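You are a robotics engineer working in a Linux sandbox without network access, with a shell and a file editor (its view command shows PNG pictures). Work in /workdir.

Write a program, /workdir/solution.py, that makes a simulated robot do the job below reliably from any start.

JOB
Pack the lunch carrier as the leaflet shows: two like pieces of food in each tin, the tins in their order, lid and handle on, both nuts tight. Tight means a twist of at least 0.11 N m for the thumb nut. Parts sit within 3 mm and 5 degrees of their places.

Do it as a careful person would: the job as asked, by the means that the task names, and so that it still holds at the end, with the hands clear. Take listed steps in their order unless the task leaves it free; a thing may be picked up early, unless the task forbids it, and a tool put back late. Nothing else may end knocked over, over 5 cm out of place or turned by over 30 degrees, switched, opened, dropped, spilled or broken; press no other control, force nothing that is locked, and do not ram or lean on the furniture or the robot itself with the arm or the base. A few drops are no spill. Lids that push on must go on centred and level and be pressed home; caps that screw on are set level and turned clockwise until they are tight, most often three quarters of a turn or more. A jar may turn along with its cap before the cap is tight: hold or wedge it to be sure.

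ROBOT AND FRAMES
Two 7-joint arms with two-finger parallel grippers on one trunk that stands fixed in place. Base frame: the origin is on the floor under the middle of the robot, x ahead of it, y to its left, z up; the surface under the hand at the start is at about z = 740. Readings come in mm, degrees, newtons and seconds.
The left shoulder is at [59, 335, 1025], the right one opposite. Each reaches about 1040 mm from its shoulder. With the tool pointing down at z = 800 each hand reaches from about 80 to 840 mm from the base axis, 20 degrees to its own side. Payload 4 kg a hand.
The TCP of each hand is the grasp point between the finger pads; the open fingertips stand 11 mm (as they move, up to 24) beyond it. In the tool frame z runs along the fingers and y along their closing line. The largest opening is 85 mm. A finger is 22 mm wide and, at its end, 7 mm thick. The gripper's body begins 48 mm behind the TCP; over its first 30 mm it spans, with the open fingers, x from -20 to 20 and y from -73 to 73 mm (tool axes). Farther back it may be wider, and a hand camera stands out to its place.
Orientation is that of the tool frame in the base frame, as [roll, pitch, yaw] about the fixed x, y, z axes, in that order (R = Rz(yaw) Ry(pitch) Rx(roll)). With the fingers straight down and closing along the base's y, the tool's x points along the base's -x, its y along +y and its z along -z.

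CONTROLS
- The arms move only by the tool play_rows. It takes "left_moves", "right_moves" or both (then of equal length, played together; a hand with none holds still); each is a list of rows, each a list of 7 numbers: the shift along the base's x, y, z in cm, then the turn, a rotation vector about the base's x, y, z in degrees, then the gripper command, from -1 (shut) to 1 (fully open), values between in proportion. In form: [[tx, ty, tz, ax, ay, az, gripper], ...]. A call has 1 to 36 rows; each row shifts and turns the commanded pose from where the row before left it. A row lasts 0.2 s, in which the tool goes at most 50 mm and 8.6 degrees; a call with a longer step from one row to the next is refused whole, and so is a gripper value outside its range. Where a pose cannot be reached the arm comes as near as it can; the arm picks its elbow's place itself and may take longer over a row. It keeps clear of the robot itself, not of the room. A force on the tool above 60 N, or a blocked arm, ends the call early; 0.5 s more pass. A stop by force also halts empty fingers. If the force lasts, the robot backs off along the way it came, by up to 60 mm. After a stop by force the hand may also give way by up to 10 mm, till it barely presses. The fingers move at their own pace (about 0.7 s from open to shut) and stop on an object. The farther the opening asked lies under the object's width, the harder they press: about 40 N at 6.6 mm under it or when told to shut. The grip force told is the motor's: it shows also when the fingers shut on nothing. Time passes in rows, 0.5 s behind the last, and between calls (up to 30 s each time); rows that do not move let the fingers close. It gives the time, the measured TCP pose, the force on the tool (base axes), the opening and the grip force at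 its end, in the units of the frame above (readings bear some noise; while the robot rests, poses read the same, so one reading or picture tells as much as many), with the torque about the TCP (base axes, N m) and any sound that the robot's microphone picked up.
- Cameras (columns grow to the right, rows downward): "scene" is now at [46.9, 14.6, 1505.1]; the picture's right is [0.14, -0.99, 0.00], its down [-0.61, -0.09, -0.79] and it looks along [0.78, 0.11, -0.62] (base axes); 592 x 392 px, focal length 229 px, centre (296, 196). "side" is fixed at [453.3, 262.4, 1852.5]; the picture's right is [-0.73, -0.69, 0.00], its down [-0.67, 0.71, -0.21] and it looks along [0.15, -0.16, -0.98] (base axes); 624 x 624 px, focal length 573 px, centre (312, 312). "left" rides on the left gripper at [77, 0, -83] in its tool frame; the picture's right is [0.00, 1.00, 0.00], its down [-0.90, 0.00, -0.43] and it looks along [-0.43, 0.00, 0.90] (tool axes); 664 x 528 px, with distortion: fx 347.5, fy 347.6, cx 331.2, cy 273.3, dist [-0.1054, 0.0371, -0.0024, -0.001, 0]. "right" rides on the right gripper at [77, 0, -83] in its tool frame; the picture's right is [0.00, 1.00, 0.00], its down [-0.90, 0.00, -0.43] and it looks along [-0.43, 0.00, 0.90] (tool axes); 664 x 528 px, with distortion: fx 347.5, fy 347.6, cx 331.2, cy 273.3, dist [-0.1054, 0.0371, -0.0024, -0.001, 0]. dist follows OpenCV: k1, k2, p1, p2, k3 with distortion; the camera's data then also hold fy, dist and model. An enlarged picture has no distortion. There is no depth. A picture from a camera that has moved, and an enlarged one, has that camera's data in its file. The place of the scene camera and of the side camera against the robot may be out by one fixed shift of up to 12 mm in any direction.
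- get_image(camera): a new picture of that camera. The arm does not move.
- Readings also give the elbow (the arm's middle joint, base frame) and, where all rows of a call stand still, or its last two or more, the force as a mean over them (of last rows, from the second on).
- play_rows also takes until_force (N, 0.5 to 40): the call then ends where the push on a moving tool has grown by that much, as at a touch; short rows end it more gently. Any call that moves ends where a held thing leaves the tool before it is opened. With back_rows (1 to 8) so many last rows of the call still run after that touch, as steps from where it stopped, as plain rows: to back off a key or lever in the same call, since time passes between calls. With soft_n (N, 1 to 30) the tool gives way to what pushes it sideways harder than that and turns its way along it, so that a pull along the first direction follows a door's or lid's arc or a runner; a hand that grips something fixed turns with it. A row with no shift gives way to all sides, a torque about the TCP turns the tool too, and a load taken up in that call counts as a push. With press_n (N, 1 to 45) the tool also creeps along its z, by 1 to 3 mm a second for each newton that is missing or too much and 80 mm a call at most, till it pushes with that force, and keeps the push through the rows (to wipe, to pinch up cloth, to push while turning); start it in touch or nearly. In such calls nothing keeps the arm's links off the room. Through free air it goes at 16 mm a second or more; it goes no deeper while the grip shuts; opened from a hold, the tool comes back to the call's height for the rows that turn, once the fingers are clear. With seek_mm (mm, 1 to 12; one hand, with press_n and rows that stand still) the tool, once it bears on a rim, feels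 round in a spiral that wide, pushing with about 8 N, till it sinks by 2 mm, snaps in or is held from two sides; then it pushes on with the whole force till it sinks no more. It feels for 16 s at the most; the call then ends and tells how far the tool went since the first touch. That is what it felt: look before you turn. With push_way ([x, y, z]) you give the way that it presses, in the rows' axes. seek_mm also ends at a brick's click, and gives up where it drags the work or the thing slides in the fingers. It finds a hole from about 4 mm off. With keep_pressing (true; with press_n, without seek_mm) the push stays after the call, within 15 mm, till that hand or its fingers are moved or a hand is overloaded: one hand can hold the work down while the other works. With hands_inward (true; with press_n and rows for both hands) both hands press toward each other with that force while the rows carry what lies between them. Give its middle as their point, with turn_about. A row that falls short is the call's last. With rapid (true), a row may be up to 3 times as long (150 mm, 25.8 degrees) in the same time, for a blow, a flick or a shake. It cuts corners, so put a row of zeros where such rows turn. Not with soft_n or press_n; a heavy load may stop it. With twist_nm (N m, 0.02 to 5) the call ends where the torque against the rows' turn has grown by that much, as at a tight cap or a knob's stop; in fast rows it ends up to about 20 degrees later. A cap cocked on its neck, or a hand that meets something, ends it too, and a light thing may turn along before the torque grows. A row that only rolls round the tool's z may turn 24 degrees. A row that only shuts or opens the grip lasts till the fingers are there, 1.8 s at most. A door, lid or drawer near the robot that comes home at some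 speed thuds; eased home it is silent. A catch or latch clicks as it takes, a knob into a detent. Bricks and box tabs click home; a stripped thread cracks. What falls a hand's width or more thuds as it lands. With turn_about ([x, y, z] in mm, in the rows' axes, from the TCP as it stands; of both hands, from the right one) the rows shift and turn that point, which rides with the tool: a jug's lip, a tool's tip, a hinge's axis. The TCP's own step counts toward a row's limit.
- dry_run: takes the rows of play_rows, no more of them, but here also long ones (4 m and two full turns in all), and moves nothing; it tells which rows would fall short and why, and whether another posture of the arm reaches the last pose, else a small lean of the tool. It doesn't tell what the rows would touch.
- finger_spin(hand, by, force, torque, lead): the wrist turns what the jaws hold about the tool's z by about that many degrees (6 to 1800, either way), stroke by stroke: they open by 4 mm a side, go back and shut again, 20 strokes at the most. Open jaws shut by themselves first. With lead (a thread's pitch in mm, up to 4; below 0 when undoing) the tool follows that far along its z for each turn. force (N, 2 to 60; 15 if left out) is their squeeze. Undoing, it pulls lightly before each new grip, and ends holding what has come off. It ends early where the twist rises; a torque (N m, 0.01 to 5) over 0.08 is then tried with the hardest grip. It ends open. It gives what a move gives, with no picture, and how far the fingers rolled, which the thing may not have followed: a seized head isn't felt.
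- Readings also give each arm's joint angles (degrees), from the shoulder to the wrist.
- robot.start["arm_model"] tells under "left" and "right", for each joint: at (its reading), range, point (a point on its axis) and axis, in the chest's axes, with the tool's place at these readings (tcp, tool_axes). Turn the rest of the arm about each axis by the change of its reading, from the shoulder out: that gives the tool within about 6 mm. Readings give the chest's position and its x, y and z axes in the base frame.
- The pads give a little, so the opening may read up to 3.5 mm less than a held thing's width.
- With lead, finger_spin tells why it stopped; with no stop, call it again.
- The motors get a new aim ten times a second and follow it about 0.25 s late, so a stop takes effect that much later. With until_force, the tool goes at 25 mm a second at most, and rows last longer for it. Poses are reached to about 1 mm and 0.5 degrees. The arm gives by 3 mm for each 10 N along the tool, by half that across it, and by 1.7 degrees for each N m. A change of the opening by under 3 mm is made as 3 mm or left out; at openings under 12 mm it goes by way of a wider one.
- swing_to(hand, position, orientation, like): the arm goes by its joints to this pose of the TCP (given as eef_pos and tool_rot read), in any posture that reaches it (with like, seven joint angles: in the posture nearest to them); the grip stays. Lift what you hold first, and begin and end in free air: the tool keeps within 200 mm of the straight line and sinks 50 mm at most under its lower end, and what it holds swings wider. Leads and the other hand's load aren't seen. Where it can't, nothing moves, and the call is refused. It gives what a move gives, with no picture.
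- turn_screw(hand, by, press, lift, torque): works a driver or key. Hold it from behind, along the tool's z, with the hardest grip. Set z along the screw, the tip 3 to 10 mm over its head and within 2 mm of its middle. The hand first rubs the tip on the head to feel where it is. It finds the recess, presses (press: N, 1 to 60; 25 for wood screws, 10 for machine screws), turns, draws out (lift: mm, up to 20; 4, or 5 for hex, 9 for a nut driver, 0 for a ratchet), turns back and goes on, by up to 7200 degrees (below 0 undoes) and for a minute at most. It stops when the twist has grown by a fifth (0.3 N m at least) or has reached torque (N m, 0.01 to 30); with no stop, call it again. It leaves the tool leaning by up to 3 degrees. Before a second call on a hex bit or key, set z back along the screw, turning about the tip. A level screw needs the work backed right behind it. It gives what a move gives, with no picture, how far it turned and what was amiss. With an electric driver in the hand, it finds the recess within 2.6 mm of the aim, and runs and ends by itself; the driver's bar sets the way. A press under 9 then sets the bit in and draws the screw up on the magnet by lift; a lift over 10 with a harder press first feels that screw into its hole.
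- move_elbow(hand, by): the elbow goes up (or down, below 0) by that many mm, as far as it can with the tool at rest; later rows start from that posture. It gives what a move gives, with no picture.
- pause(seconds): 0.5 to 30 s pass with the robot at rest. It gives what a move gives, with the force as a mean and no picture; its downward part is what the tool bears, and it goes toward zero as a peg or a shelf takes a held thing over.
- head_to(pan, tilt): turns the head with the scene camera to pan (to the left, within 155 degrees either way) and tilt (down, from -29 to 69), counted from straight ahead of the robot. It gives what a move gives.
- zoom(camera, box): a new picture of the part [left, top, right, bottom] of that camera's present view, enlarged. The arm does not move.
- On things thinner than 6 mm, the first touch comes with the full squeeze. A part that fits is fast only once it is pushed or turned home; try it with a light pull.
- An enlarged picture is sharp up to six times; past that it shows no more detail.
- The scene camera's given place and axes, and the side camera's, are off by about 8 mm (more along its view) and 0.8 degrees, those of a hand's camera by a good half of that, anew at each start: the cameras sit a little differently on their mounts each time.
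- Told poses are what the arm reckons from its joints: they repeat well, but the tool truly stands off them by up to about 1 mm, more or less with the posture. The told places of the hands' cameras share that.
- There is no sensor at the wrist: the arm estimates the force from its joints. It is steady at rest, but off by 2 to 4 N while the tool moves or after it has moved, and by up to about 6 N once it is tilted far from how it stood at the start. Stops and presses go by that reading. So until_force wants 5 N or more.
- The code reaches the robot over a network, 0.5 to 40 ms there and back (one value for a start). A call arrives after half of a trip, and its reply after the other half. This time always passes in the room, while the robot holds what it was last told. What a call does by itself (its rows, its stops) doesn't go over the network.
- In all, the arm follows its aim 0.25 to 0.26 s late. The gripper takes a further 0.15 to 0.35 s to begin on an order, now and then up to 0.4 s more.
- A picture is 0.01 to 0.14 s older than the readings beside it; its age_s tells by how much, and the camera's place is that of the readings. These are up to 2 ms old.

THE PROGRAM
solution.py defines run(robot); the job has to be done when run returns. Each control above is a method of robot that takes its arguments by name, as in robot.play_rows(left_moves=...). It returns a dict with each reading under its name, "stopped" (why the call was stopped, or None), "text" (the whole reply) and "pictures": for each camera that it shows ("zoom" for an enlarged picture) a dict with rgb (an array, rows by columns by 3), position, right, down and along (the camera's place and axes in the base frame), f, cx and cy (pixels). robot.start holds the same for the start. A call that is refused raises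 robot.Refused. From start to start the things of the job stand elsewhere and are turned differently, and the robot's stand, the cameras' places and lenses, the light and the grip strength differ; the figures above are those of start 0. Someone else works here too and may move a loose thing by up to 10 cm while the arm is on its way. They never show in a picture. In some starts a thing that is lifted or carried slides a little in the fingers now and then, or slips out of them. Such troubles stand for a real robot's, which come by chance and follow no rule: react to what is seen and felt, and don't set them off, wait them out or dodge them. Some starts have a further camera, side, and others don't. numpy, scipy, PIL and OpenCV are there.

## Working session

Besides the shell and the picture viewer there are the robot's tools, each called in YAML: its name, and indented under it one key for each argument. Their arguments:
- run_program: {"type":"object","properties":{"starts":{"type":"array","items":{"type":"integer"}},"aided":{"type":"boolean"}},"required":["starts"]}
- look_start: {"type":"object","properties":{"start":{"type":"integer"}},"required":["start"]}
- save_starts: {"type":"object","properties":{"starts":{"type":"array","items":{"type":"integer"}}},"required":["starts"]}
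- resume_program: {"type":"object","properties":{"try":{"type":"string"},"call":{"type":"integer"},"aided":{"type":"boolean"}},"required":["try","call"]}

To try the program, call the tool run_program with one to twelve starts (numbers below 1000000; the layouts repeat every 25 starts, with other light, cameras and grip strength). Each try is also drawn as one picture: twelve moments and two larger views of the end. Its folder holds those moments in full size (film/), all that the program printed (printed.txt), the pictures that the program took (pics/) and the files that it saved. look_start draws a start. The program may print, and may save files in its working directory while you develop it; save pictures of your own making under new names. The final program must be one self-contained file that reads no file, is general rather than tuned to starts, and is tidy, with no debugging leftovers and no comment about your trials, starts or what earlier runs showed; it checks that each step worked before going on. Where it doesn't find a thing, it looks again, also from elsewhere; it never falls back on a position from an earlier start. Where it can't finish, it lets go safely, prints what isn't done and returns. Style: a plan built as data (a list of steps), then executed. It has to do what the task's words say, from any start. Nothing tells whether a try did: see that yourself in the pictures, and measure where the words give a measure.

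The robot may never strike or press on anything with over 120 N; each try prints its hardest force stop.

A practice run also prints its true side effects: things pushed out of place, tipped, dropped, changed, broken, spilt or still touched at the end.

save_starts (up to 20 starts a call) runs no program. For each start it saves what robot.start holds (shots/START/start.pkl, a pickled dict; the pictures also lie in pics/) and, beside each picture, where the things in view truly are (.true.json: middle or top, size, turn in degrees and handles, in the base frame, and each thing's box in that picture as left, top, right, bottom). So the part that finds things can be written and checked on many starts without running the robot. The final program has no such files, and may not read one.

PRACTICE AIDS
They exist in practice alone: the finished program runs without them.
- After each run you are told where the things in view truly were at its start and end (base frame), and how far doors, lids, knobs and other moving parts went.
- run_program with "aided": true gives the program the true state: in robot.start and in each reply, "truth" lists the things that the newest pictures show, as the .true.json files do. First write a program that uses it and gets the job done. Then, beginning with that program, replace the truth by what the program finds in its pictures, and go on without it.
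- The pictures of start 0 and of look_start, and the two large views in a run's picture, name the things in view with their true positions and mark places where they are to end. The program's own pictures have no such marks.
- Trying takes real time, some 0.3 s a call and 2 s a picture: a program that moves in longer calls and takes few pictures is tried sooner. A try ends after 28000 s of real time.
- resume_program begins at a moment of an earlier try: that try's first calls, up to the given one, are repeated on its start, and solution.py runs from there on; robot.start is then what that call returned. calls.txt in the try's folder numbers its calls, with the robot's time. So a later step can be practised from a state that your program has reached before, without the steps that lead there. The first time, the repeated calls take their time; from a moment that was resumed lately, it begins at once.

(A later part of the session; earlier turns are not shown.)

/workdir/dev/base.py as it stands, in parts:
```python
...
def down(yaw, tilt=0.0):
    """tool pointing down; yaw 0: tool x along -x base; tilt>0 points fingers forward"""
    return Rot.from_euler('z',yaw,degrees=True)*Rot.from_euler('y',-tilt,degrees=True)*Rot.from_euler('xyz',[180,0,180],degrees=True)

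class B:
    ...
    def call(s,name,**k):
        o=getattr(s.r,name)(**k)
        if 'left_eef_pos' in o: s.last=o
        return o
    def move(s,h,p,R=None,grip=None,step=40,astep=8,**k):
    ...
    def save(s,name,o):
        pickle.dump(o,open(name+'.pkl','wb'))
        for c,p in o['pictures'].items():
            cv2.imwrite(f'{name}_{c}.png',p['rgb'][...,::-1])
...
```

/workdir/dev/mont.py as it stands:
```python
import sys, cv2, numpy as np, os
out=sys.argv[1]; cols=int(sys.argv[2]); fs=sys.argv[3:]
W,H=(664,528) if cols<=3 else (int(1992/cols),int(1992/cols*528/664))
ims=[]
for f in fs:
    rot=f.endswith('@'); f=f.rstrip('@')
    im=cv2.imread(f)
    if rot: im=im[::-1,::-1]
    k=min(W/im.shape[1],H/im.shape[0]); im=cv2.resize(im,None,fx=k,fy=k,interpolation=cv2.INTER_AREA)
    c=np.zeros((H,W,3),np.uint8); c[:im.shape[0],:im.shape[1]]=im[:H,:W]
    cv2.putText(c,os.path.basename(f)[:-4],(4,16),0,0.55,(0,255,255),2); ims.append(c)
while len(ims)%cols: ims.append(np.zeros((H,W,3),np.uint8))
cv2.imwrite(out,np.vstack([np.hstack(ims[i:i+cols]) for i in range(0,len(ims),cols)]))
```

View /workdir/dev/m1.png

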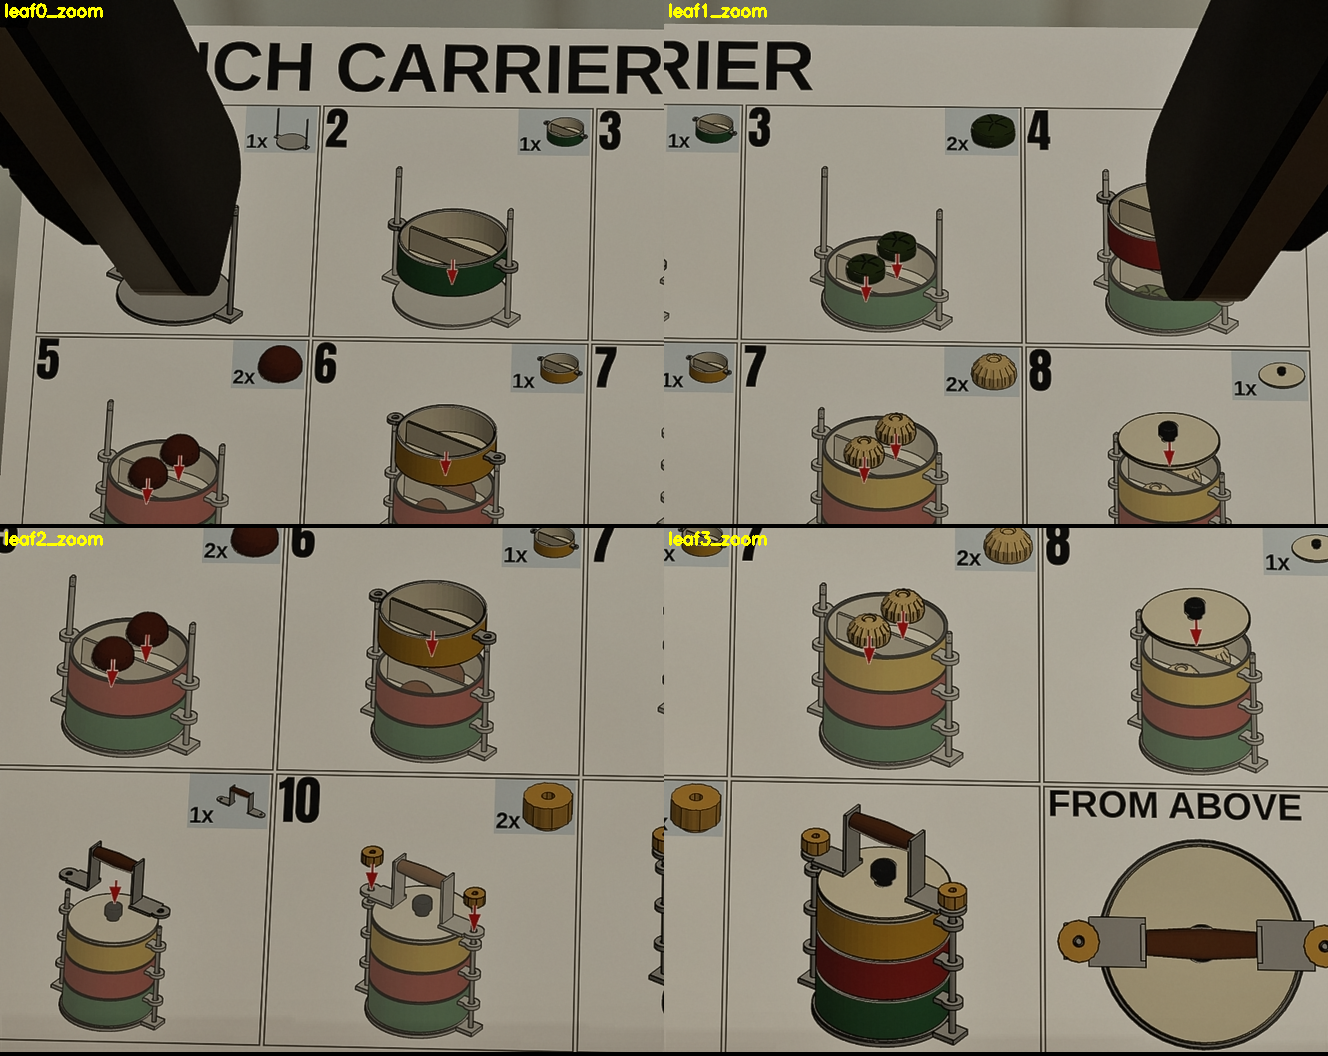

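View /workdir/dev/m2.png

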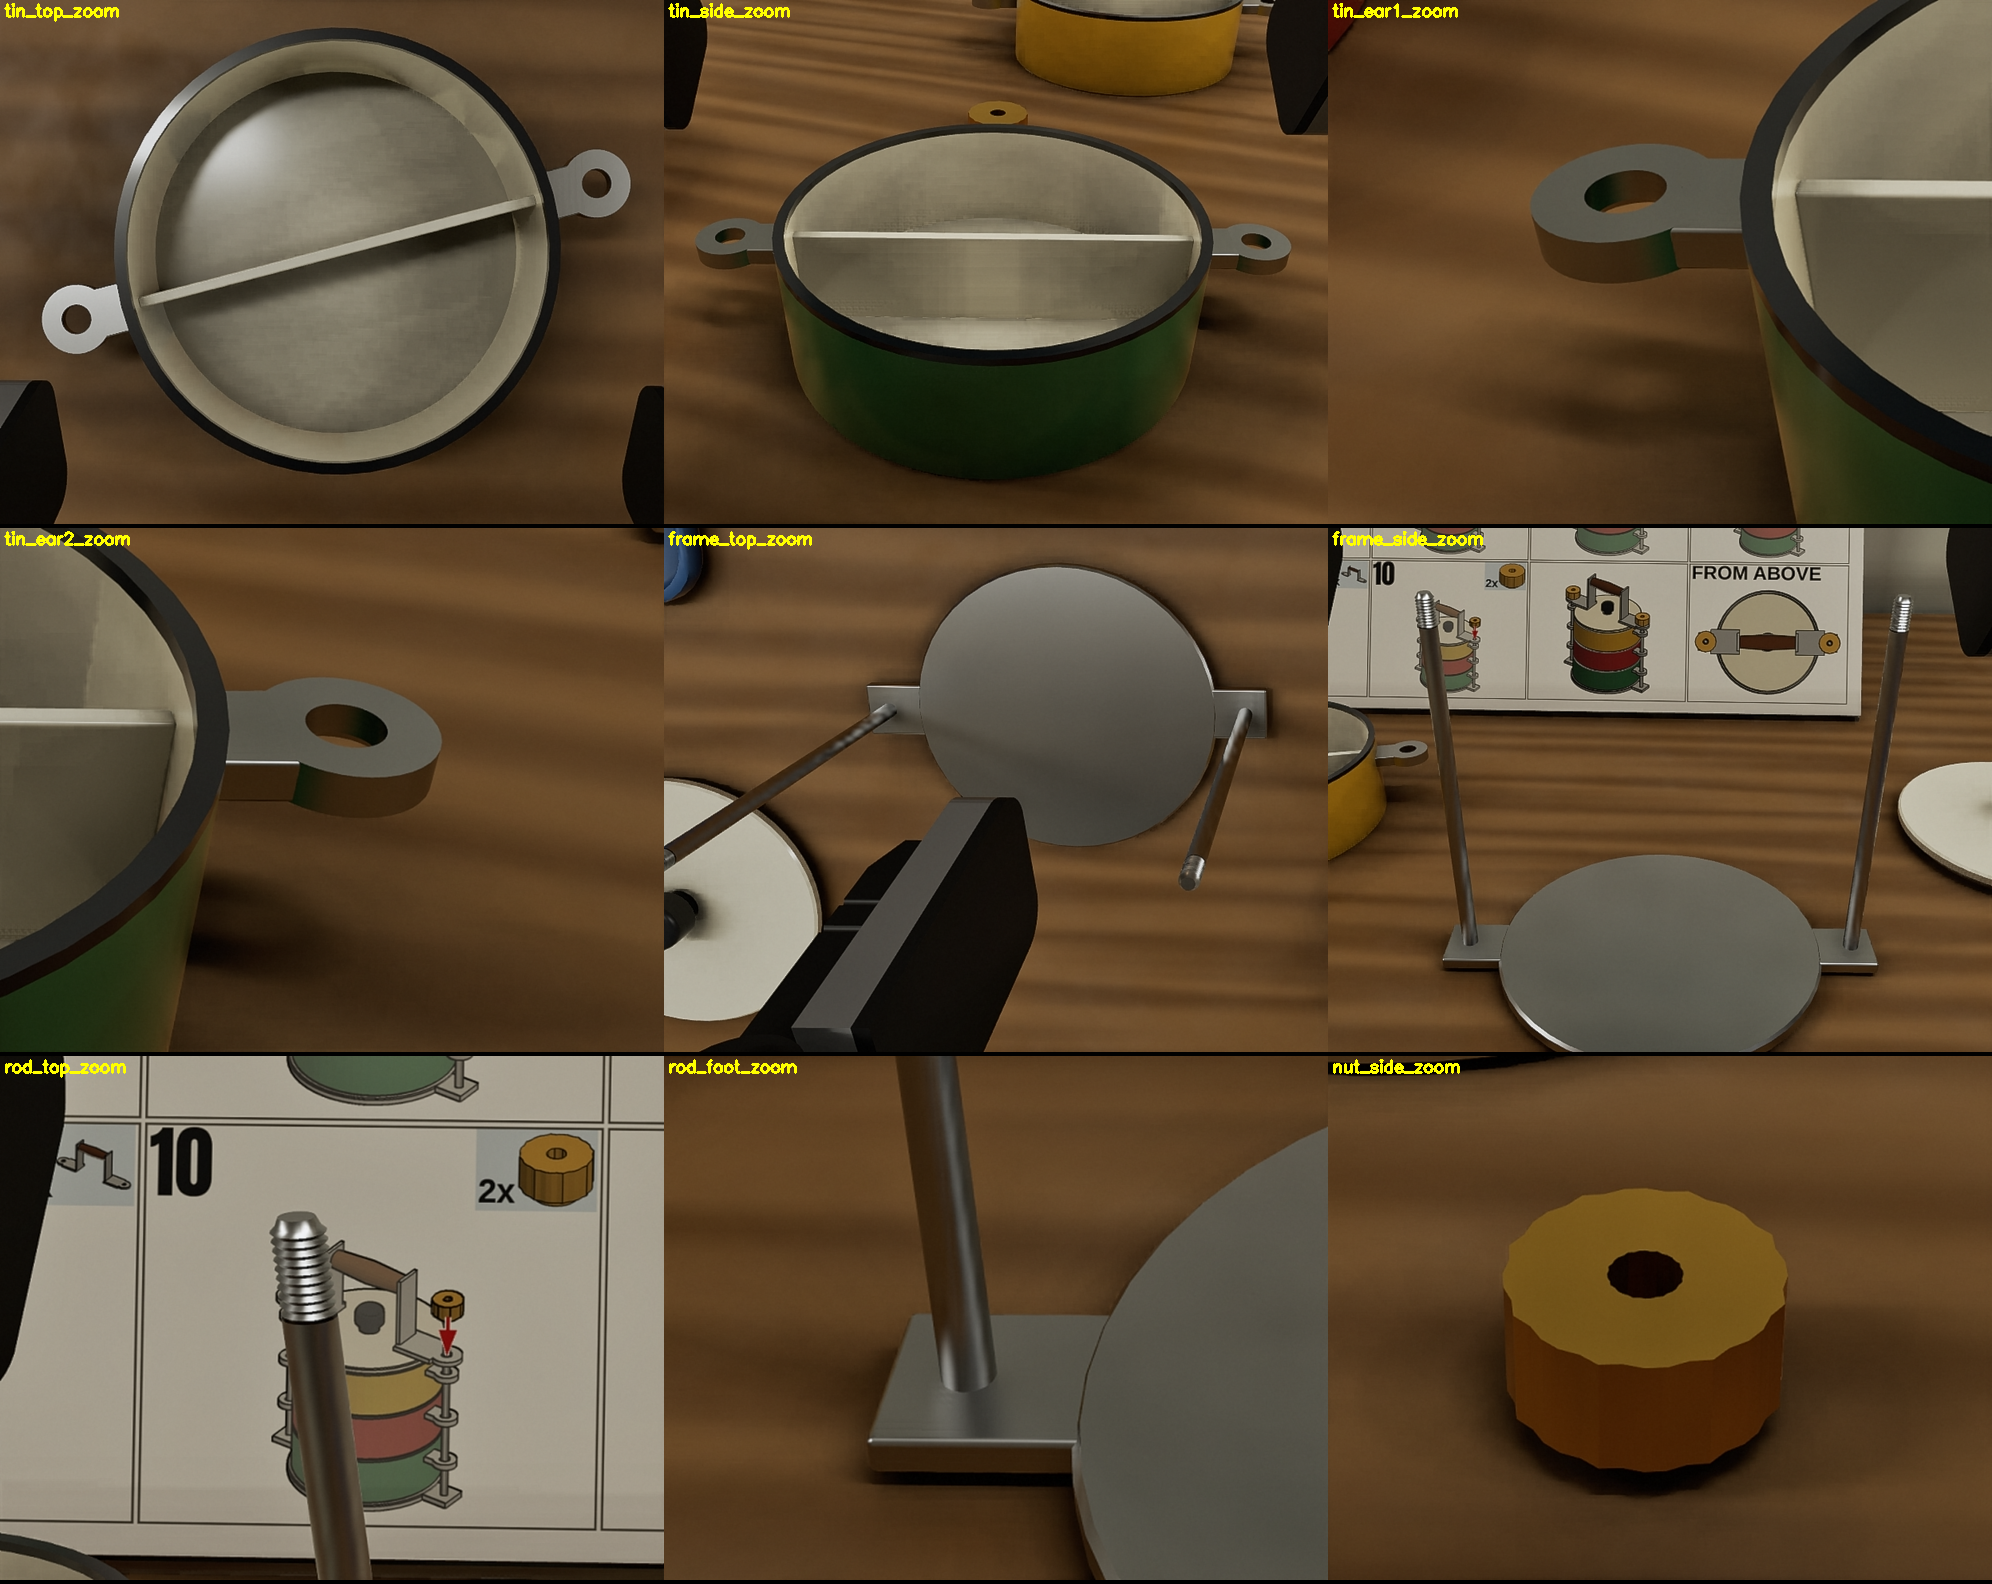

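View /workdir/dev/m3.png

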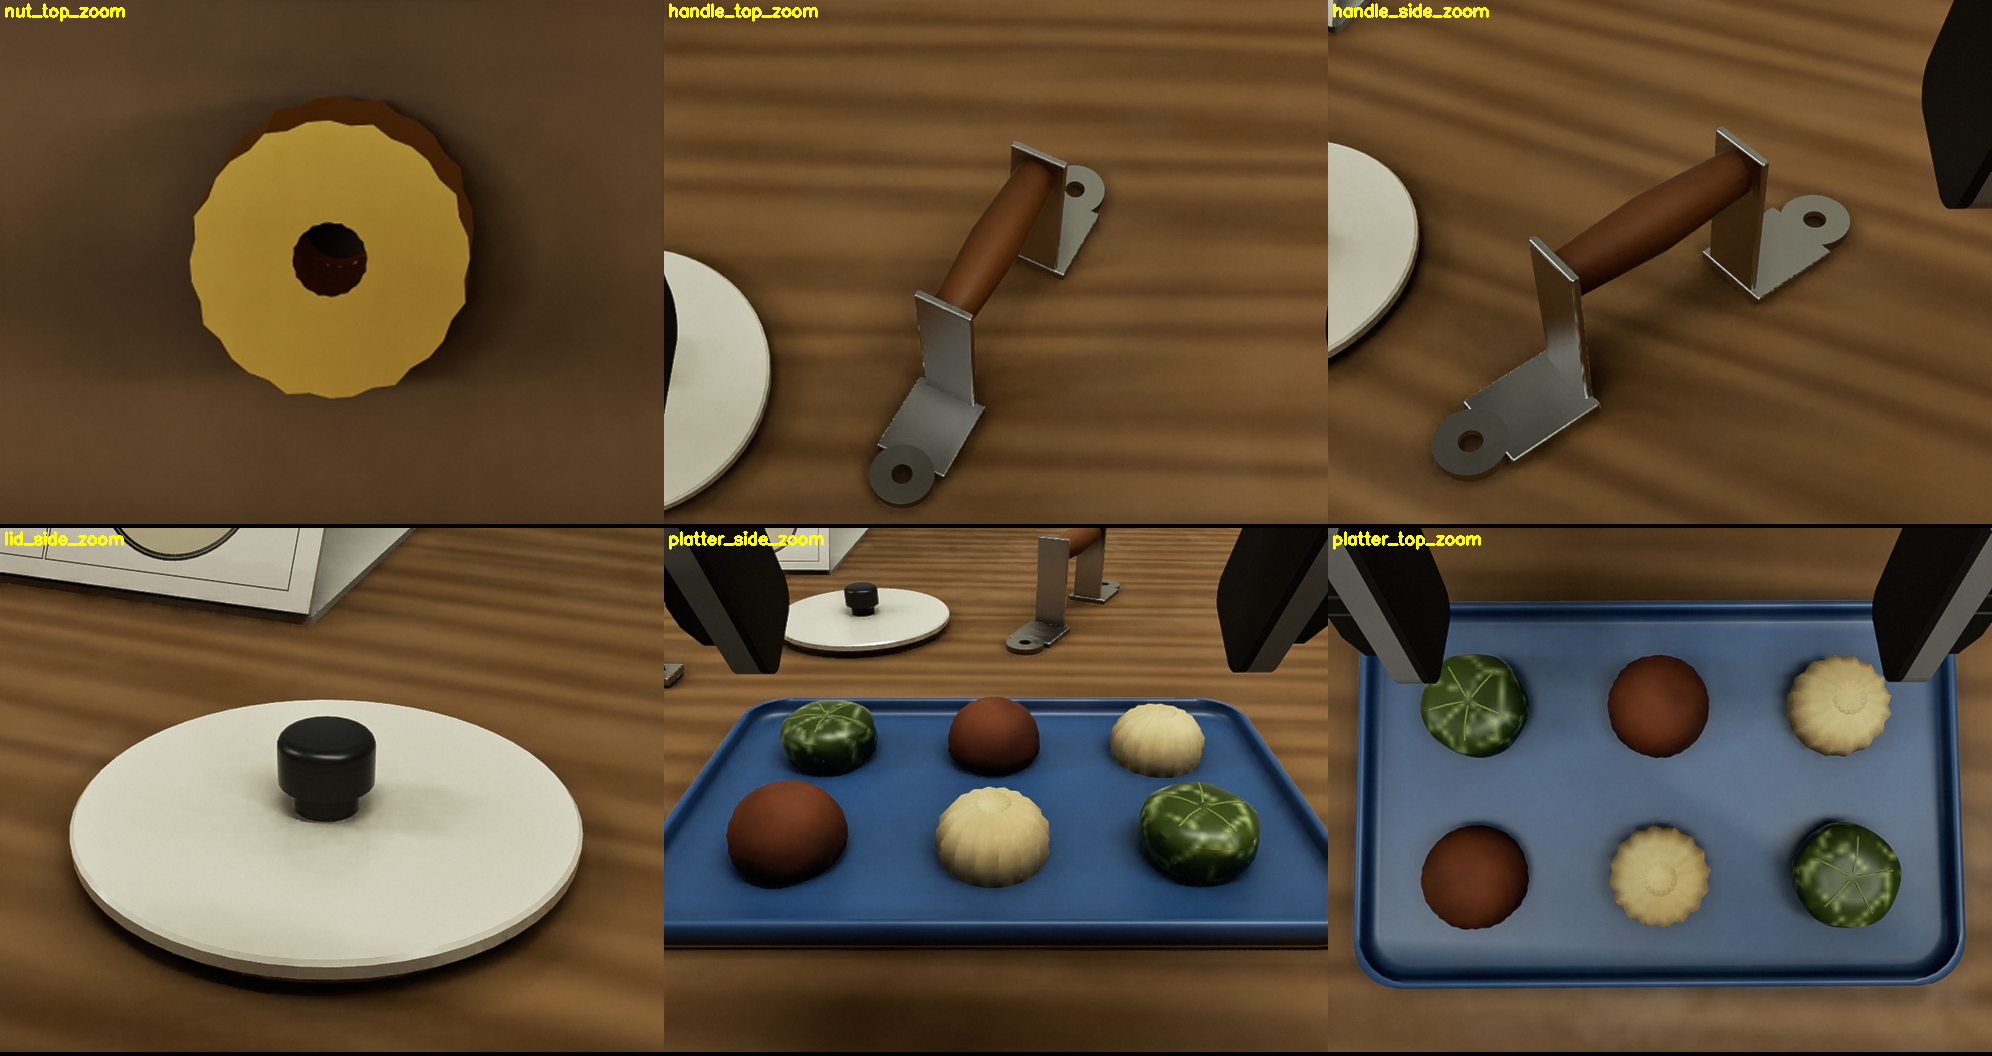

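```bash
cd /workdir; python3 - <<'E'
import pickle, numpy as np
from scipy.spatial.transform import Rotation as Rot
np.set_printoptions(precision=3,suppress=True,linewidth=200)
for i in range(0,25,2):
    s=pickle.load(open(f'shots/{i}/start.pkl','rb'))
    for h in('left','right'):
        p=s['pictures'][h]; R=Rot.from_euler('xyz',s[h+'_tool_rot'],degrees=True)
        print(i,h,R.inv().apply(p['position']-s[h+'_eef_pos']),R.inv().apply(p['along']),p['f'],p['fy'],p['cx'],p['cy'],p['dist'],p['rgb'].shape, s[h+'_joint angles'])
    p=s['pictures']['scene']; print('   scene',p['position'],p['f'],p.get('dist'))
E
```

```text
0 left [ 77.699  -0.536 -81.5  ] [-0.429  0.001  0.903] 347.5 347.6 331.2 273.3 [-0.105  0.037 -0.002 -0.001  0.   ] (528, 664, 3) [-9.7, 22.1, -29.4, 91.1, 11.4, 69.7, 158.2]
0 right [ 77.556  -1.211 -82.84 ] [-0.428  0.001  0.904] 347.5 347.6 331.2 273.3 [-0.105  0.037 -0.002 -0.001  0.   ] (528, 664, 3) [-22.1, 29.7, -58.5, 81.2, 25.1, 82.8, 143.9]
   scene [  46.9   14.6 1505.1] 228.6 None
2 left [ 76.2   0.  -81.6] [-0.43   0.     0.903] 347.5 347.6 331.2 273.3 [-0.105  0.037 -0.002 -0.001  0.   ] (528, 664, 3) [-0.4, 19.3, -36.5, 87.2, 11.6, 77.3, 142.8]
2 right [ 76.1   0.6 -82.6] [-0.43   0.001  0.903] 347.5 347.6 331.2 273.3 [-0.105  0.037 -0.002 -0.001  0.   ] (528, 664, 3) [-38.4, 36.2, -80.8, 87.8, 35.7, 86.3, 137.1]
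   scene [  33.1   18.  1484. ] 288.6 None
4 left [ 77.642   0.073 -81.566] [-0.431 -0.001  0.903] 347.5 347.6 331.2 273.3 [-0.105  0.037 -0.002 -0.001  0.   ] (528, 664, 3) [135.6, -44.3, 79.6, 86.7, 43.9, 99.5, 129.2]
4 right [ 78.   -0.6 -82.9] [-0.431 -0.001  0.902] 347.5 347.6 331.2 273.3 [-0.105  0.037 -0.002 -0.001  0.   ] (528, 664, 3) [17.2, 23.4, -22.8, 78.7, 9.0, 79.7, 140.1]
   scene [  35.4   20.2 1487.7] 287.2 None
6 left [ 76.357   0.4   -81.933] [-0.431 -0.     0.903] 347.5 347.6 331.2 273.3 [-0.105  0.037 -0.002 -0.001  0.   ] (528, 664, 3) [29.9, 28.1, 49.0, 83.9, -21.4, 77.6, -159.7]
6 right [ 76.068   0.8   -82.699] [-0.43   0.     0.903] 347.5 347.6 331.2 273.3 [-0.105  0.037 -0.002 -0.001  0.   ] (528, 664, 3) [-22.6, 31.7, -63.4, 79.1, 28.2, 85.8, 141.0]
   scene [  34.6   27.2 1489. ] 263.3 None
8 left [ 77.457  -0.486 -81.934] [-0.431  0.001  0.902] 347.5 347.6 331.2 273.3 [-0.105  0.037 -0.002 -0.001  0.   ] (528, 664, 3) [-31.7, 34.3, -66.8, 81.3, 31.3, 84.4, 145.8]
8 right [ 77.2  -1.  -82.6] [-0.432 -0.     0.902] 347.5 347.6 331.2 273.3 [-0.105  0.037 -0.002 -0.001  0.   ] (528, 664, 3) [-2.9, 20.1, -41.6, 84.6, 13.4, 80.3, 140.9]
   scene [  32.8   20.7 1484.4] 260.7 None
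10 left [ 77.3  -0.4 -81.6] [-0.432  0.     0.902] 347.5 347.6 331.2 273.3 [-0.105  0.037 -0.002 -0.001  0.   ] (528, 664, 3) [-7.6, 22.8, -32.9, 79.5, 12.3, 81.2, 154.9]
10 right [ 77.1  -1.1 -82.7] [-0.431  0.001  0.902] 347.5 347.6 331.2 273.3 [-0.105  0.037 -0.002 -0.001  0.   ] (528, 664, 3) [-8.4, 18.2, -44.1, 87.8, 12.8, 79.1, 143.3]
   scene [  36.     8.3 1486. ] 250.1 None
12 left [ 76.858  -0.9   -81.334] [-0.43   0.     0.903] 347.5 347.6 331.2 273.3 [-0.105  0.037 -0.002 -0.001  0.   ] (528, 664, 3) [-12.4, 23.0, -33.9, 90.7, 13.4, 70.3, 156.0]
12 right [ 76.4  -1.3 -83. ] [-0.43   0.001  0.903] 347.5 347.6 331.2 273.3 [-0.105  0.037 -0.002 -0.001  0.   ] (528, 664, 3) [-28.9, 22.1, -71.3, 86.7, 20.9, 86.1, 137.5]
   scene [  39.1    4.4 1490. ] 267.7 None
14 left [ 76.6   0.3 -81.8] [-0.429  0.003  0.903] 347.5 347.6 331.2 273.3 [-0.105  0.037 -0.002 -0.001  0.   ] (528, 664, 3) [-28.1, 38.1, -72.6, 86.7, 36.5, 82.0, 133.8]
14 right [ 76.9   0.8 -82.8] [-0.429  0.002  0.903] 347.5 347.6 331.2 273.3 [-0.105  0.037 -0.002 -0.001  0.   ] (528, 664, 3) [-11.5, 32.8, -48.3, 84.0, 24.9, 74.3, 141.1]
   scene [  36.9    6.2 1487. ] 250.0 None
16 left [ 76.058  -0.1   -81.233] [-0.431 -0.001  0.902] 347.5 347.6 331.2 273.3 [-0.105  0.037 -0.002 -0.001  0.   ] (528, 664, 3) [2.4, 14.6, -27.1, 89.0, 6.8, 77.9, 149.9]
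16 right [ 75.401  -0.037 -82.8  ] [-0.43   0.001  0.903] 347.5 347.6 331.2 273.3 [-0.105  0.037 -0.002 -0.001  0.   ] (528, 664, 3) [-21.3, 29.3, -55.5, 84.4, 24.2, 78.9, 144.9]
   scene [  46.9   12.7 1504.5] 249.0 None
18 left [ 76.    0.4 -81.4] [-0.431  0.     0.902] 347.5 347.6 331.2 273.3 [-0.105  0.037 -0.002 -0.001  0.   ] (528, 664, 3) [11.7, 35.7, -28.4, 69.5, 16.4, 78.7, 141.3]
18 right [ 76.    1.  -82.6] [-0.431 -0.001  0.902] 347.5 347.6 331.2 273.3 [-0.105  0.037 -0.002 -0.001  0.   ] (528, 664, 3) [-25.9, 26.9, -54.2, 90.0, 22.4, 74.6, 148.6]
   scene [  46.3    4.6 1501.9] 227.8 None
20 left [ 76.2   0.3 -81.4] [-0.43   0.002  0.903] 347.5 347.6 331.2 273.3 [-0.105  0.037 -0.002 -0.001  0.   ] (528, 664, 3) [-2.5, 11.1, -28.1, 88.6, 5.3, 81.6, 154.1]
20 right [ 76.3   1.  -82.7] [-0.43   0.002  0.903] 347.5 347.6 331.2 273.3 [-0.105  0.037 -0.002 -0.001  0.   ] (528, 664, 3) [-18.3, 32.7, -56.4, 84.0, 27.4, 77.9, 140.4]
   scene [  29.3   27.7 1482.4] 232.2 None
22 left [ 77.46   -0.672 -81.634] [-0.43   0.002  0.903] 347.5 347.6 331.2 273.3 [-0.105  0.037 -0.002 -0.001  0.   ] (528, 664, 3) [-6.2, 28.2, -38.1, 79.9, 17.4, 77.7, 147.6]
22 right [ 76.898  -1.334 -82.6  ] [-0.431  0.003  0.902] 347.5 347.6 331.2 273.3 [-0.105  0.037 -0.002 -0.001  0.   ] (528, 664, 3) [-30.2, 33.2, -68.5, 87.0, 31.0, 81.0, 139.9]
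   scene [  37.3    3.6 1487.2] 234.6 None
24 left [ 77.4  -0.8 -81.5] [-0.43   0.001  0.903] 347.5 347.6 331.2 273.3 [-0.105  0.037 -0.002 -0.001  0.   ] (528, 664, 3) [-5.0, 29.6, -39.1, 78.8, 18.6, 78.1, 145.8]
24 right [ 76.458  -1.166 -82.634] [-0.43  -0.     0.903] 347.5 347.6 331.2 273.3 [-0.105  0.037 -0.002 -0.001  0.   ] (528, 664, 3) [-15.8, 31.8, -53.7, 81.9, 25.6, 79.1, 141.6]
   scene [  39.3   13.6 1491.4] 255.2 None
```

```bash
cd /workdir; cat >> dev/base.py <<'E'
    def rows(s,h,rows,**k):
        o=s.call('play_rows',**{h+'_moves':[list(map(float,r)) for r in rows]},**k)
        print('rows',h,len(rows),np.round(rows[0],2),k,'->',o[h+'_eef_pos'],o[h+'_tool_rot'],'F',o[h+'_force'],'T',o[h+'_torque'],'gap',o[h+'_finger_gap'],o[h+'_finger_force'],'t',o['time_s'],o['stopped'],[ (a,v) for a,v in o.items() if 'sound' in a or 'hear' in a])
        return o
    def jaw(s,h,gap):
        s.grip[h]=gap/42.5-1
        return s.rows(h,[[0]*6+[s.grip[h]]]*2)
    def still(s,h,n=3): return s.rows(h,[[0]*6+[s.grip[h]]]*n)
    def truth(s,o,name): return [(t['centre'],t['yaw'],t['tilt']) for t in o['truth'] if t['name']==name]
E
cat dev/base.py > solution.py; cat >> solution.py <<'E'

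def run(robot):
    b=B(robot); h='left'
    for d in (0,0,0.03,0.03,0.03,0.03,0.1,-0.03,-0.03,-0.03,-0.1,0,0):
        b.rows(h,[[d,0,0,0,0,0,1]])
    for d in (0.2,0.2,0.2,-0.2,-0.2,-0.2):
        b.rows(h,[[0,0,0,0,0,d,1]])
    o=b.rows(h,[[0,0,0,0,0,0,1]]*3); print(o['text'])
    o=b.call('dry_run',left_moves=[[10,0,0,0,0,0,1],[10,0,0,0,0,0,1],[10,0,0,0,0,0,1],[0,0,0,0,0,-60,1]]); print(o)
    o=b.call('dry_run',left_moves=[[10,0,0,0,0,0,1]]); print({k:v for k,v in o.items() if k!='truth'})
    b.move(h,[560,120,960],down(90,0))
    o=b.call('zoom',camera='scene',box=[250,140,400,260]); b.save('g1',o)
    b.jaw(h,25)
    b.move(h,[560,120,960],down(0,0))
    o=b.call('zoom',camera='scene',box=[250,140,400,260]); b.save('g2',o)
    b.move(h,[640,175,930],down(90,0))
    b.move(h,[735,175,910],down(160,10)); b.still(h)
    b.move(h,[735,175,872],down(160,10)); b.still(h)
    o=b.call('get_image',camera=h); b.save('rod0',o)
    b.jaw(h,0); b.still(h)
    o=b.call('get_image',camera=h); b.save('rod1',o); print(b.truth(o,'carrier frame'))
    b.move(h,[735,175,900],step=10); b.still(h)
    o=b.call('zoom',camera='scene',box=[230,140,380,260]); b.save('g3',o); print(b.truth(o,'carrier frame'))
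    b.move(h,[600,200,900],down(115,10),step=20); b.still(h)
    o=b.call('zoom',camera='scene',box=[230,160,380,280]); b.save('g4',o); print(b.truth(o,'carrier frame'))
    b.move(h,[690,200,900],down(205,10),step=20); b.still(h)
    b.move(h,[690,200,872],step=10); b.still(h)
    b.jaw(h,30)
    b.move(h,[600,300,980])
E
```

```text
(no output)
```

run_program:
  starts: [0]
  aided: true

```text
start 0: the program ran to its end; ended at 49 s after 48 calls; force stops 0; side effects: none; picture: runs/005_start0/film.png
truly, at the start (base frame, mm): carrier frame middle [735.0, 100.0, 813.0], turned -90.0 degrees; green tin middle [587.0, 306.0, 760.0], turned -75.0 degrees; stuffed vine leaf middle [575.0, -245.0, 755.0], turned -10.0 degrees; stuffed vine leaf middle [645.0, -95.0, 755.0], turned 30.0 degrees; red tin middle [618.0, 531.0, 760.0], turned 19.0 degrees; kibbeh dome middle [575.0, -95.0, 757.0], turned -90.0 degrees; kibbeh dome middle [645.0, -170.0, 757.0], turned 70.0 degrees; yellow tin middle [836.0, 301.0, 760.0], turned -78.0 degrees; semolina biscuit middle [575.0, -170.0, 755.0], turned -50.0 degrees; semolina biscuit middle [645.0, -245.0, 755.0], turned 110.0 degrees; carrier lid middle [827.0, -78.0, 754.0], turned 79.0 degrees; carrier handle middle [854.0, -225.0, 771.0], turned -28.0 degrees; thumb nut middle [706.0, 338.0, 748.0], turned -123.0 degrees; thumb nut middle [619.0, 68.0, 748.0], turned -17.0 degrees; blue platter middle [610.0, -170.0, 746.0], turned -90.0 degrees
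truly, at the end (base frame, mm): carrier frame middle [735.0, 100.0, 813.0], turned -90.0 degrees; green tin middle [587.0, 306.0, 760.0], turned -75.0 degrees; stuffed vine leaf middle [575.0, -245.0, 755.0], turned -10.0 degrees; stuffed vine leaf middle [645.0, -95.0, 755.0], turned 30.0 degrees; red tin middle [618.0, 531.0, 760.0], turned 19.0 degrees; kibbeh dome middle [575.0, -95.0, 757.0], turned -90.0 degrees; kibbeh dome middle [645.0, -170.0, 757.0], turned 70.0 degrees; yellow tin middle [836.0, 301.0, 760.0], turned -78.0 degrees; semolina biscuit middle [575.0, -170.0, 755.0], turned -50.0 degrees; semolina biscuit middle [645.0, -245.0, 755.0], turned 110.0 degrees; carrier lid middle [827.0, -78.0, 754.0], turned 79.0 degrees; carrier handle middle [854.0, -225.0, 771.0], turned -28.0 degrees; thumb nut middle [706.0, 338.0, 748.0], turned -123.0 degrees; thumb nut middle [619.0, 68.0, 748.0], turned -17.0 degrees; blue platter middle [610.0, -170.0, 746.0], turned -90.0 degrees
0.2, 179.8] F [1.2, 1.5, -0.9] gap 25.4 t 23.3 []
move left [640 175 930] -> [639.5, 174.9, 930.1] [179.9, 0.0, -89.7] F [-0.1, -0.5, -0.7] gap 25.4 t 26.2 []
move left [735 175 910] -> [711.5, 175.4, 914.0] [179.3, 7.5, -36.2] F [-0.8, -1.1, 0.3] gap 25.4 t 28.6 []
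rows left 3 [ 0.    0.    0.    0.    0.    0.   -0.41] {} -> [711.7, 175.6, 914.6] [179.3, 7.4, -36.2] F [-0.9, -1.1, 0.0] T [0.06, -0.04, -0.01] gap 25.4 0.1 t 29.7 None []
move left [735 175 872] -> [712.3, 175.8, 912.6] [179.3, 7.3, -35.2] F [0.0, -0.2, -0.5] gap 25.4 t 30.5 []
rows left 3 [ 0.    0.    0.    0.    0.    0.   -0.41] {} -> [712.4, 175.8, 912.0] [179.3, 7.4, -35.2] F [0.2, -1.4, -1.4] T [0.2, 0.15, -0.07] gap 25.4 0.1 t 31.6 None []
rows left 2 [ 0.  0.  0.  0.  0.  0. -1.] {} -> [712.4, 175.8, 912.0] [179.3, 7.4, -35.2] F [0.4, -1.3, -1.5] T [0.2, 0.17, -0.06] gap 0.0 29.9 t 33.2 None []
rows left 3 [ 0.  0.  0.  0.  0.  0. -1.] {} -> [712.4, 175.8, 912.0] [179.3, 7.4, -35.2] F [0.4, -1.3, -1.4] T [0.2, 0.17, -0.06] gap 0.0 30.2 t 34.3 None []
[([735.0, 100.0, 813.0], -90.0, 0)]
move left [735 175 900] -> [713.4, 176.2, 911.1] [179.3, 7.3, -35.2] F [0.0, -1.2, -0.7] gap 0.0 t 35.1 []
rows left 3 [ 0.  0.  0.  0.  0.  0. -1.] {} -> [713.3, 176.1, 911.0] [179.3, 7.3, -35.2] F [0.0, -1.1, -0.7] T [0.17, 0.07, -0.02] gap 0.0 29.8 t 36.2 None []
[([735.0, 100.0, 813.0], -90.0, 0)]
move left [600 200 900] -> [599.5, 199.9, 899.0] [180.0, 10.0, -64.8] F [0.1, 0.5, -1.0] gap 0.0 t 38.4 []
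rows left 3 [ 0.  0.  0.  0.  0.  0. -1.] {} -> [599.9, 200.0, 898.9] [179.9, 10.1, -64.8] F [0.3, 0.6, -1.2] T [-0.07, 0.0, 0.13] gap 0.0 30.8 t 39.6 None []
[([735.0, 100.0, 813.0], -90.0, 0)]
move left [690 200 900] -> [690.5, 199.9, 901.8] [-179.8, 9.9, 25.0] F [-1.4, -0.1, -0.8] gap 0.0 t 42.6 []
rows left 3 [ 0.  0.  0.  0.  0.  0. -1.] {} -> [690.3, 199.9, 901.4] [-179.7, 9.9, 24.9] F [-1.5, -0.2, -0.9] T [0.03, -0.24, -0.01] gap 0.0 30.1 t 43.7 None []
move left [690 200 872] -> [689.3, 200.2, 870.6] [-179.7, 10.0, 24.9] F [0.3, 1.3, -0.1] gap 0.0 t 44.9 []
rows left 3 [ 0.  0.  0.  0.  0.  0. -1.] {} -> [689.4, 200.4, 871.4] [-179.7, 9.9, 24.9] F [0.3, 1.4, 0.0] T [-0.24, 0.11, -0.05] gap 0.0 30.7 t 46.0 None []
rows left 2 [ 0.    0.    0.    0.    0.    0.   -0.29] {} -> [689.4, 200.4, 871.4] [-179.7, 9.9, 24.9] F [0.4, 1.5, -0.2] T [-0.26, 0.11, -0.04] gap 30.0 0.1 t 47.3 None []
move left [600 300 980] -> [599.9, 299.6, 980.0] [-179.9, 9.8, 24.8] F [-0.9, 0.8, -1.4] gap 30.0 t 48.8 []
```

```bash
cd /workdir; head -c 9000 runs/005_start0/printed.txt; cd runs/005_start0; python3 ../../dev/mont.py ../../dev/m1.png 3 g{1,2,3,4}_zoom.png rod{0,1}_left.png
```

```text
rows left 1 [0 0 0 0 0 0 1] {} -> [484.4, 246.1, 998.5] [180.0, 0.0, 180.0] F [-0.2, -0.1, 0.0] T [0.01, -0.03, -0.01] gap 85.0 0.1 t 1.3 None []
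rows left 1 [0 0 0 0 0 0 1] {} -> [484.4, 246.1, 998.5] [180.0, 0.0, 180.0] F [0.0, 0.0, 0.0] T [0.01, 0.0, 0.0] gap 85.0 0.0 t 2.0 None []
rows left 1 [0.03 0.   0.   0.   0.   0.   1.  ] {} -> [484.4, 246.1, 998.5] [180.0, 0.0, 180.0] F [0.1, -0.1, 0.1] T [0.02, 0.01, 0.0] gap 85.0 0.0 t 2.7 None []
rows left 1 [0.03 0.   0.   0.   0.   0.   1.  ] {} -> [484.4, 246.1, 998.5] [180.0, 0.0, 180.0] F [-0.1, 0.0, 0.0] T [0.01, 0.0, 0.0] gap 85.0 0.1 t 3.5 None []
rows left 1 [0.03 0.   0.   0.   0.   0.   1.  ] {} -> [485.7, 246.4, 999.0] [180.0, 0.1, 180.0] F [0.1, -0.4, -1.2] T [-0.04, -0.03, -0.04] gap 85.0 0.1 t 4.2 None []
rows left 1 [0.03 0.   0.   0.   0.   0.   1.  ] {} -> [485.6, 246.4, 998.9] [180.0, 0.0, 180.0] F [0.1, -0.5, -1.2] T [-0.01, -0.04, -0.05] gap 85.0 0.1 t 4.9 None []
rows left 1 [0.1 0.  0.  0.  0.  0.  1. ] {} -> [486.5, 246.5, 998.9] [180.0, 0.1, 180.0] F [0.1, -0.1, -1.2] T [-0.03, -0.03, 0.01] gap 85.0 0.1 t 5.6 None []
rows left 1 [-0.03  0.    0.    0.    0.    0.    1.  ] {} -> [486.4, 246.5, 998.8] [180.0, 0.0, 179.9] F [-0.1, -0.2, -1.1] T [-0.02, -0.04, 0.01] gap 85.0 0.1 t 6.3 None []
rows left 1 [-0.03  0.    0.    0.    0.    0.    1.  ] {} -> [486.4, 246.5, 998.9] [180.0, 0.1, 180.0] F [0.1, -0.4, -1.1] T [0.01, -0.03, 0.01] gap 85.0 0.0 t 7.1 None []
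rows left 1 [-0.03  0.    0.    0.    0.    0.    1.  ] {} -> [485.3, 246.1, 998.7] [180.0, 0.0, 179.9] F [-0.7, 0.1, -1.4] T [-0.06, -0.11, 0.01] gap 85.0 0.1 t 7.8 None []
rows left 1 [-0.1  0.   0.   0.   0.   0.   1. ] {} -> [484.3, 246.1, 998.7] [180.0, 0.0, 179.9] F [0.9, -0.4, -1.4] T [0.01, 0.05, -0.02] gap 85.0 0.1 t 8.5 None []
rows left 1 [0 0 0 0 0 0 1] {} -> [484.4, 246.1, 998.8] [180.0, 0.1, 179.9] F [0.7, -0.3, -1.3] T [0.01, 0.03, -0.02] gap 85.0 0.1 t 9.2 None []
rows left 1 [0 0 0 0 0 0 1] {} -> [484.4, 246.1, 998.8] [180.0, 0.0, 179.9] F [0.7, -0.5, -1.3] T [0.03, 0.03, -0.01] gap 85.0 0.0 t 10.0 None []
rows left 1 [0.  0.  0.  0.  0.  0.2 1. ] {} -> [484.4, 246.1, 998.8] [180.0, 0.0, 180.0] F [0.8, -0.5, -1.4] T [0.02, 0.05, -0.02] gap 85.0 0.0 t 10.7 None []
rows left 1 [0.  0.  0.  0.  0.  0.2 1. ] {} -> [484.4, 246.1, 998.7] [180.0, 0.0, -179.5] F [0.8, -0.3, -1.0] T [-0.02, 0.06, -0.05] gap 85.0 0.1 t 11.4 None []
rows left 1 [0.  0.  0.  0.  0.  0.2 1. ] {} -> [484.4, 246.1, 998.8] [180.0, 0.0, -179.6] F [0.8, -0.3, -1.0] T [-0.01, 0.08, -0.05] gap 85.0 0.1 t 12.1 None []
rows left 1 [ 0.   0.   0.   0.   0.  -0.2  1. ] {} -> [484.4, 246.1, 998.8] [180.0, 0.0, -179.5] F [0.9, -0.2, -0.9] T [-0.02, 0.09, -0.05] gap 85.0 0.0 t 12.9 None []
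rows left 1 [ 0.   0.   0.   0.   0.  -0.2  1. ] {} -> [484.4, 246.1, 998.8] [180.0, 0.0, -179.6] F [0.9, -0.3, -0.9] T [-0.01, 0.09, -0.05] gap 85.0 0.2 t 13.6 None []
rows left 1 [ 0.   0.   0.   0.   0.  -0.2  1. ] {} -> [484.4, 246.1, 998.8] [-180.0, 0.0, 179.9] F [0.7, -0.5, -0.8] T [0.01, 0.01, 0.04] gap 85.0 0.0 t 14.3 None []
rows left 3 [0 0 0 0 0 0 1] {} -> [484.4, 246.1, 998.8] [-180.0, 0.0, 180.0] F [0.7, -0.4, -0.7] T [0.01, 0.0, 0.04] gap 85.0 0.0 t 15.4 None []
time_s: 15.4
left_eef_pos: [484.4, 246.1, 998.8]
left_tool_rot: [-180.0, 0.0, 180.0]
left_force: [0.7, -0.4, -0.7]
left_mean force: [0.55, -0.46, -0.68]
left_torque: [0.01, 0.0, 0.04]
left_finger_gap: 85.0
left_finger_force: 0.0
left_joint angles: [-9.7, 22.1, -29.5, 91.1, 11.4, 69.7, 158.2]
left_elbow: [211.7, 361.9, 1416.0]
right_eef_pos: [494.8, -224.7, 1047.2]
right_tool_rot: [179.8, 0.1, 180.0]
right_force: [0.2, -0.1, -0.1]
right_mean force: [0.28, -0.1, -0.17]
right_torque: [0.01, 0.02, 0.01]
right_finger_gap: 85.0
right_finger_force: 0.1
right_joint angles: [-22.1, 29.7, -58.5, 81.3, 25.1, 82.7, 143.9]
right_elbow: [246.0, -414.0, 1392.9]
left joints allow a turn about the tool's z of: [70.0, -360.0]
chest position: [0.1, 0.1, 1024.9]
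chest axes: [[1.0, 0.0, 0.0], [0.0, 1.0, 0.0], [0.0, 0.0, 1.0]]
head pan, tilt: [8.1, 38.1]
{'stopped': None, 'text': 'left hand would fall short: row 3, 4 (row 3: joint 4 at its end (1 is at the shoulder); short by 51.0 mm and 0.0 degrees; no clear posture reaches the last pose from here; it does with the tool turned by [15.0, -26.0, 0.0] degrees about the base axes)', 'left hand would fall short': 'row 3, 4 (row 3: joint 4 at its end (1 is at the shoulder); short by 51.0 mm and 0.0 degrees; no clear posture reaches the last pose from here; it does with the tool turned by [15.0, -26.0, 0.0] degrees about the base axes)', 'truth': [{'name': 'carrier frame', 'centre': [735.0, 100.0, 813.0], 'size': [168.0, 126.0, 147.0], 'yaw': -90.0, 'tilt': 0, 'foot_top_z': [740.0, 886.0]}, {'name': 'green tin', 'centre': [587.0, 306.0, 760.0], 'size': [169.0, 121.0, 40.0], 'yaw': -75.0, 'tilt': 0, 'foot_top_z': [740.0, 780.0]}, {'name': 'stuffed vine leaf', 'centre': [575.0, -245.0, 755.0], 'size': [43.0, 43.0, 22.0], 'yaw': -10.0, 'tilt': 0, 'foot_top_z': [744.0, 765.0]}, {'name': 'stuffed vine leaf', 'centre': [645.0, -95.0, 755.0], 'size': [43.0, 43.0, 22.0], 'yaw': 30.0, 'tilt': 0, 'foot_top_z': [744.0, 765.0]}, {'name': 'red tin', 'centre': [618.0, 531.0, 760.0], 'size': [169.0, 121.0, 40.0], 'yaw': 19.0, 'tilt': 0, 'foot_top_z': [740.0, 780.0]}, {'name': 'kibbeh dome', 'centre': [575.0, -95.0, 757.0], 'size': [43.0, 43.0, 27.0], 'yaw': -90.0, 'tilt': 0, 'foot_top_z': [744.0, 771.0]}, {'name': 'kibbeh dome', 'centre': [645.0, -170.0, 757.0], 'size': [43.0, 43.0, 27.0], 'yaw': 70.0, 'tilt': 0, 'foot_top_z': [744.0, 771.0]}, {'name': 'yellow tin', 'centre': [836.0, 301.0, 760.0], 'size': [169.0, 121.0, 40.0], 'yaw': -78.0, 'tilt': 0, 'foot_top_z': [740.0, 780.0]}, {'name': 'semolina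 biscuit', 'centre': [575.0, -170.0, 755.0], 'size': [43.0, 43.0, 22.0], 'yaw': -50.0, 'tilt': 0, 'foot_top_z': [744.0, 766.0]}, {'name': 'semolina biscuit', 'centre': [645.0, -245.0, 755.0], 'size': [43.0, 43.0, 22.0], 'yaw': 110.0, 'tilt': 0, 'foot_top_z': [744.0, 766.0]}, {'name': 'carrier lid', 'centre': [827.0, -78.0, 754.0], 'size': [120.0, 120.0, 29.0], 'yaw': 79.0, 'tilt': 0, 'foot_top_z': [740.0, 769.0]}, {'name': 'carrier handle', 'centre': [854.0, -225.0, 771.0], 'size': [175.0, 30.0, 62.0], 'yaw': -28.0, 'tilt': 0, 'foot_top_z': [740.0, 802.0]}, {'name': 'thumb nut', 'centre': [706.0, 338.0, 748.0], 'size': [25.0, 25.0, 16.0], 'yaw': -123.0, 'tilt': 0, 'foot_top_z': [740.0, 756.0]}, {'name': 'thumb nut', 'centre': [619.0, 68.0, 748.0], 'size': [25.0, 25.0, 16.0], 'yaw': -17.0, 'tilt': 0, 'foot_top_z': [740.0, 756.0]}, {'name': 'blue platter', 'centre': [610.0, -170.0, 746.0], 'size': [250.0, 160.0, 12.0], 'yaw': -90.0, 'tilt': 0, 'foot_top_z': [740.0, 752.0]}], 'pictures': {}}
{'stopped': None, 'text': 'every row is in reach', 'every row is in reach': '', 'pictures': {}}
move left [560 120 960] -> [560.7, 119.6, 959.9] [179.8, 0.0, -90.0] F [-0.2, 0.3, -1.0] gap 85.0 t 18.4 []
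rows left 2 [ 0.    0.    0.    0.    0.    0.   -0.41] {} -> [560.3, 120.2, 960.6] [179.8, -0.1, -90.1] F [-0.8, -0.2, -1.5] T [-0.14, -0.06, 0.01] gap 25.4 0.0 t 20.3 None []
move left [560 120 960] -> [560.6, 120.2, 958.8] [-179.8, 0.2, 179.8] F [1.2, 1.5, -0.9] gap 25.4 t 23.3 []
move left [640 175 930] -> [639.5, 174.9, 930.1] [179.9, 0.0, -89.7] F [-0.1, -0.5, -0.7] gap 25.4 t 26.2 []
move left [735 175 910] -> [711.5, 175.4, 914.0] [179.3, 7.5, -36.2] F [-0.8, -1.1, 0.3] gap 25.4 t 28.6 []
rows left 3 [ 0.    0.    0.    0.    0.    0.   -0.41] {} -> [711.7, 175.6, 914.6] [179.3, 7.4, -36.2] F [-0.9, -1.1, 0.0] T [0.06, -0.04, -0.01] gap 25.4 0.1 t 29.7 None []
move left [735 175 872] -> [712.3, 175.8, 912.6] [179.3, 7.3, -35.2] F [0.0, -0.2, -0.5] gap 25.4 t 30.5 []
rows left 3 [ 0.    0.    0.    0.    0.    0.   -0.41] {} -> [712.4, 175.8, 912.0] [179.3, 7.4, -35.2] F [0.2, -1.4, -1.4] T [0.2, 0.15, -0.07] gap 25.4 0.1 t 31.6 None []
rows left 2 [ 0.  0.  0.  0.  0.  0. -1.] {} -> [712.4, 175.8, 912.0] [179.3, 7.4, -35.2] F [0.4, -1.3, -1.5] T [0.2, 0.17, -0.06] gap 0.0 29.9 t 33.2 None []
rows left 3 [ 0.  0.  0.  0.  0.  0. -1.] {} -> [712.4, 175.8, 912.0] [179.3, 7.4, -35.2] F [0.4, -1.3, -1.4] T [0.2, 0.17, -0.06] gap 0.0 30.2 t 34.3 None []
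[([735.0, 100.0, 813.0], -90.0, 0)]
move left [735 175 900] -> [713.4, 176.2, 911.1] [179.3, 7.3, -35.2] F [0.0, -1.2, -0.7] gap 0.0 t 35.1 []
rows left 3 [ 0.  0.  0.  0.  0.  0. -1.] {} -> [713.3, 176.1, 911.0] [179.3, 7.3, -35.2] F [0.0, -1.1, -0.7] T [0.17, 0.07, -0.02] gap 0.0 29.8 t 36.2 None []
[([735.0, 100.0, 813.0], -90.0, 0)]
move left [600 200 900] -> [599.5, 199.9, 899.0] [180.0, 10.0, -64.8] F [0.1, 0.5, -1.0] gap 0.0 t 38.4 []
rows left 3 [ 0.  0.  0.  0.  0.  0. -1.] {} -> [599.9, 200.0, 898.9] [179.9, 10.1, -64.8] F [0.3, 0.6, -1.2] T [-0.07, 0.0, 0.13] gap 0.0 30.8 t 39.6 None []
[([735.0, 100.0, 813.0], -90.0, 0)]
move left [690 200 900] -> [690.5, 199.9, 901.8] [-179.8, 9.9, 25.0] F [-1.4, -0.1, -0.8] gap 0.0 t 4
```

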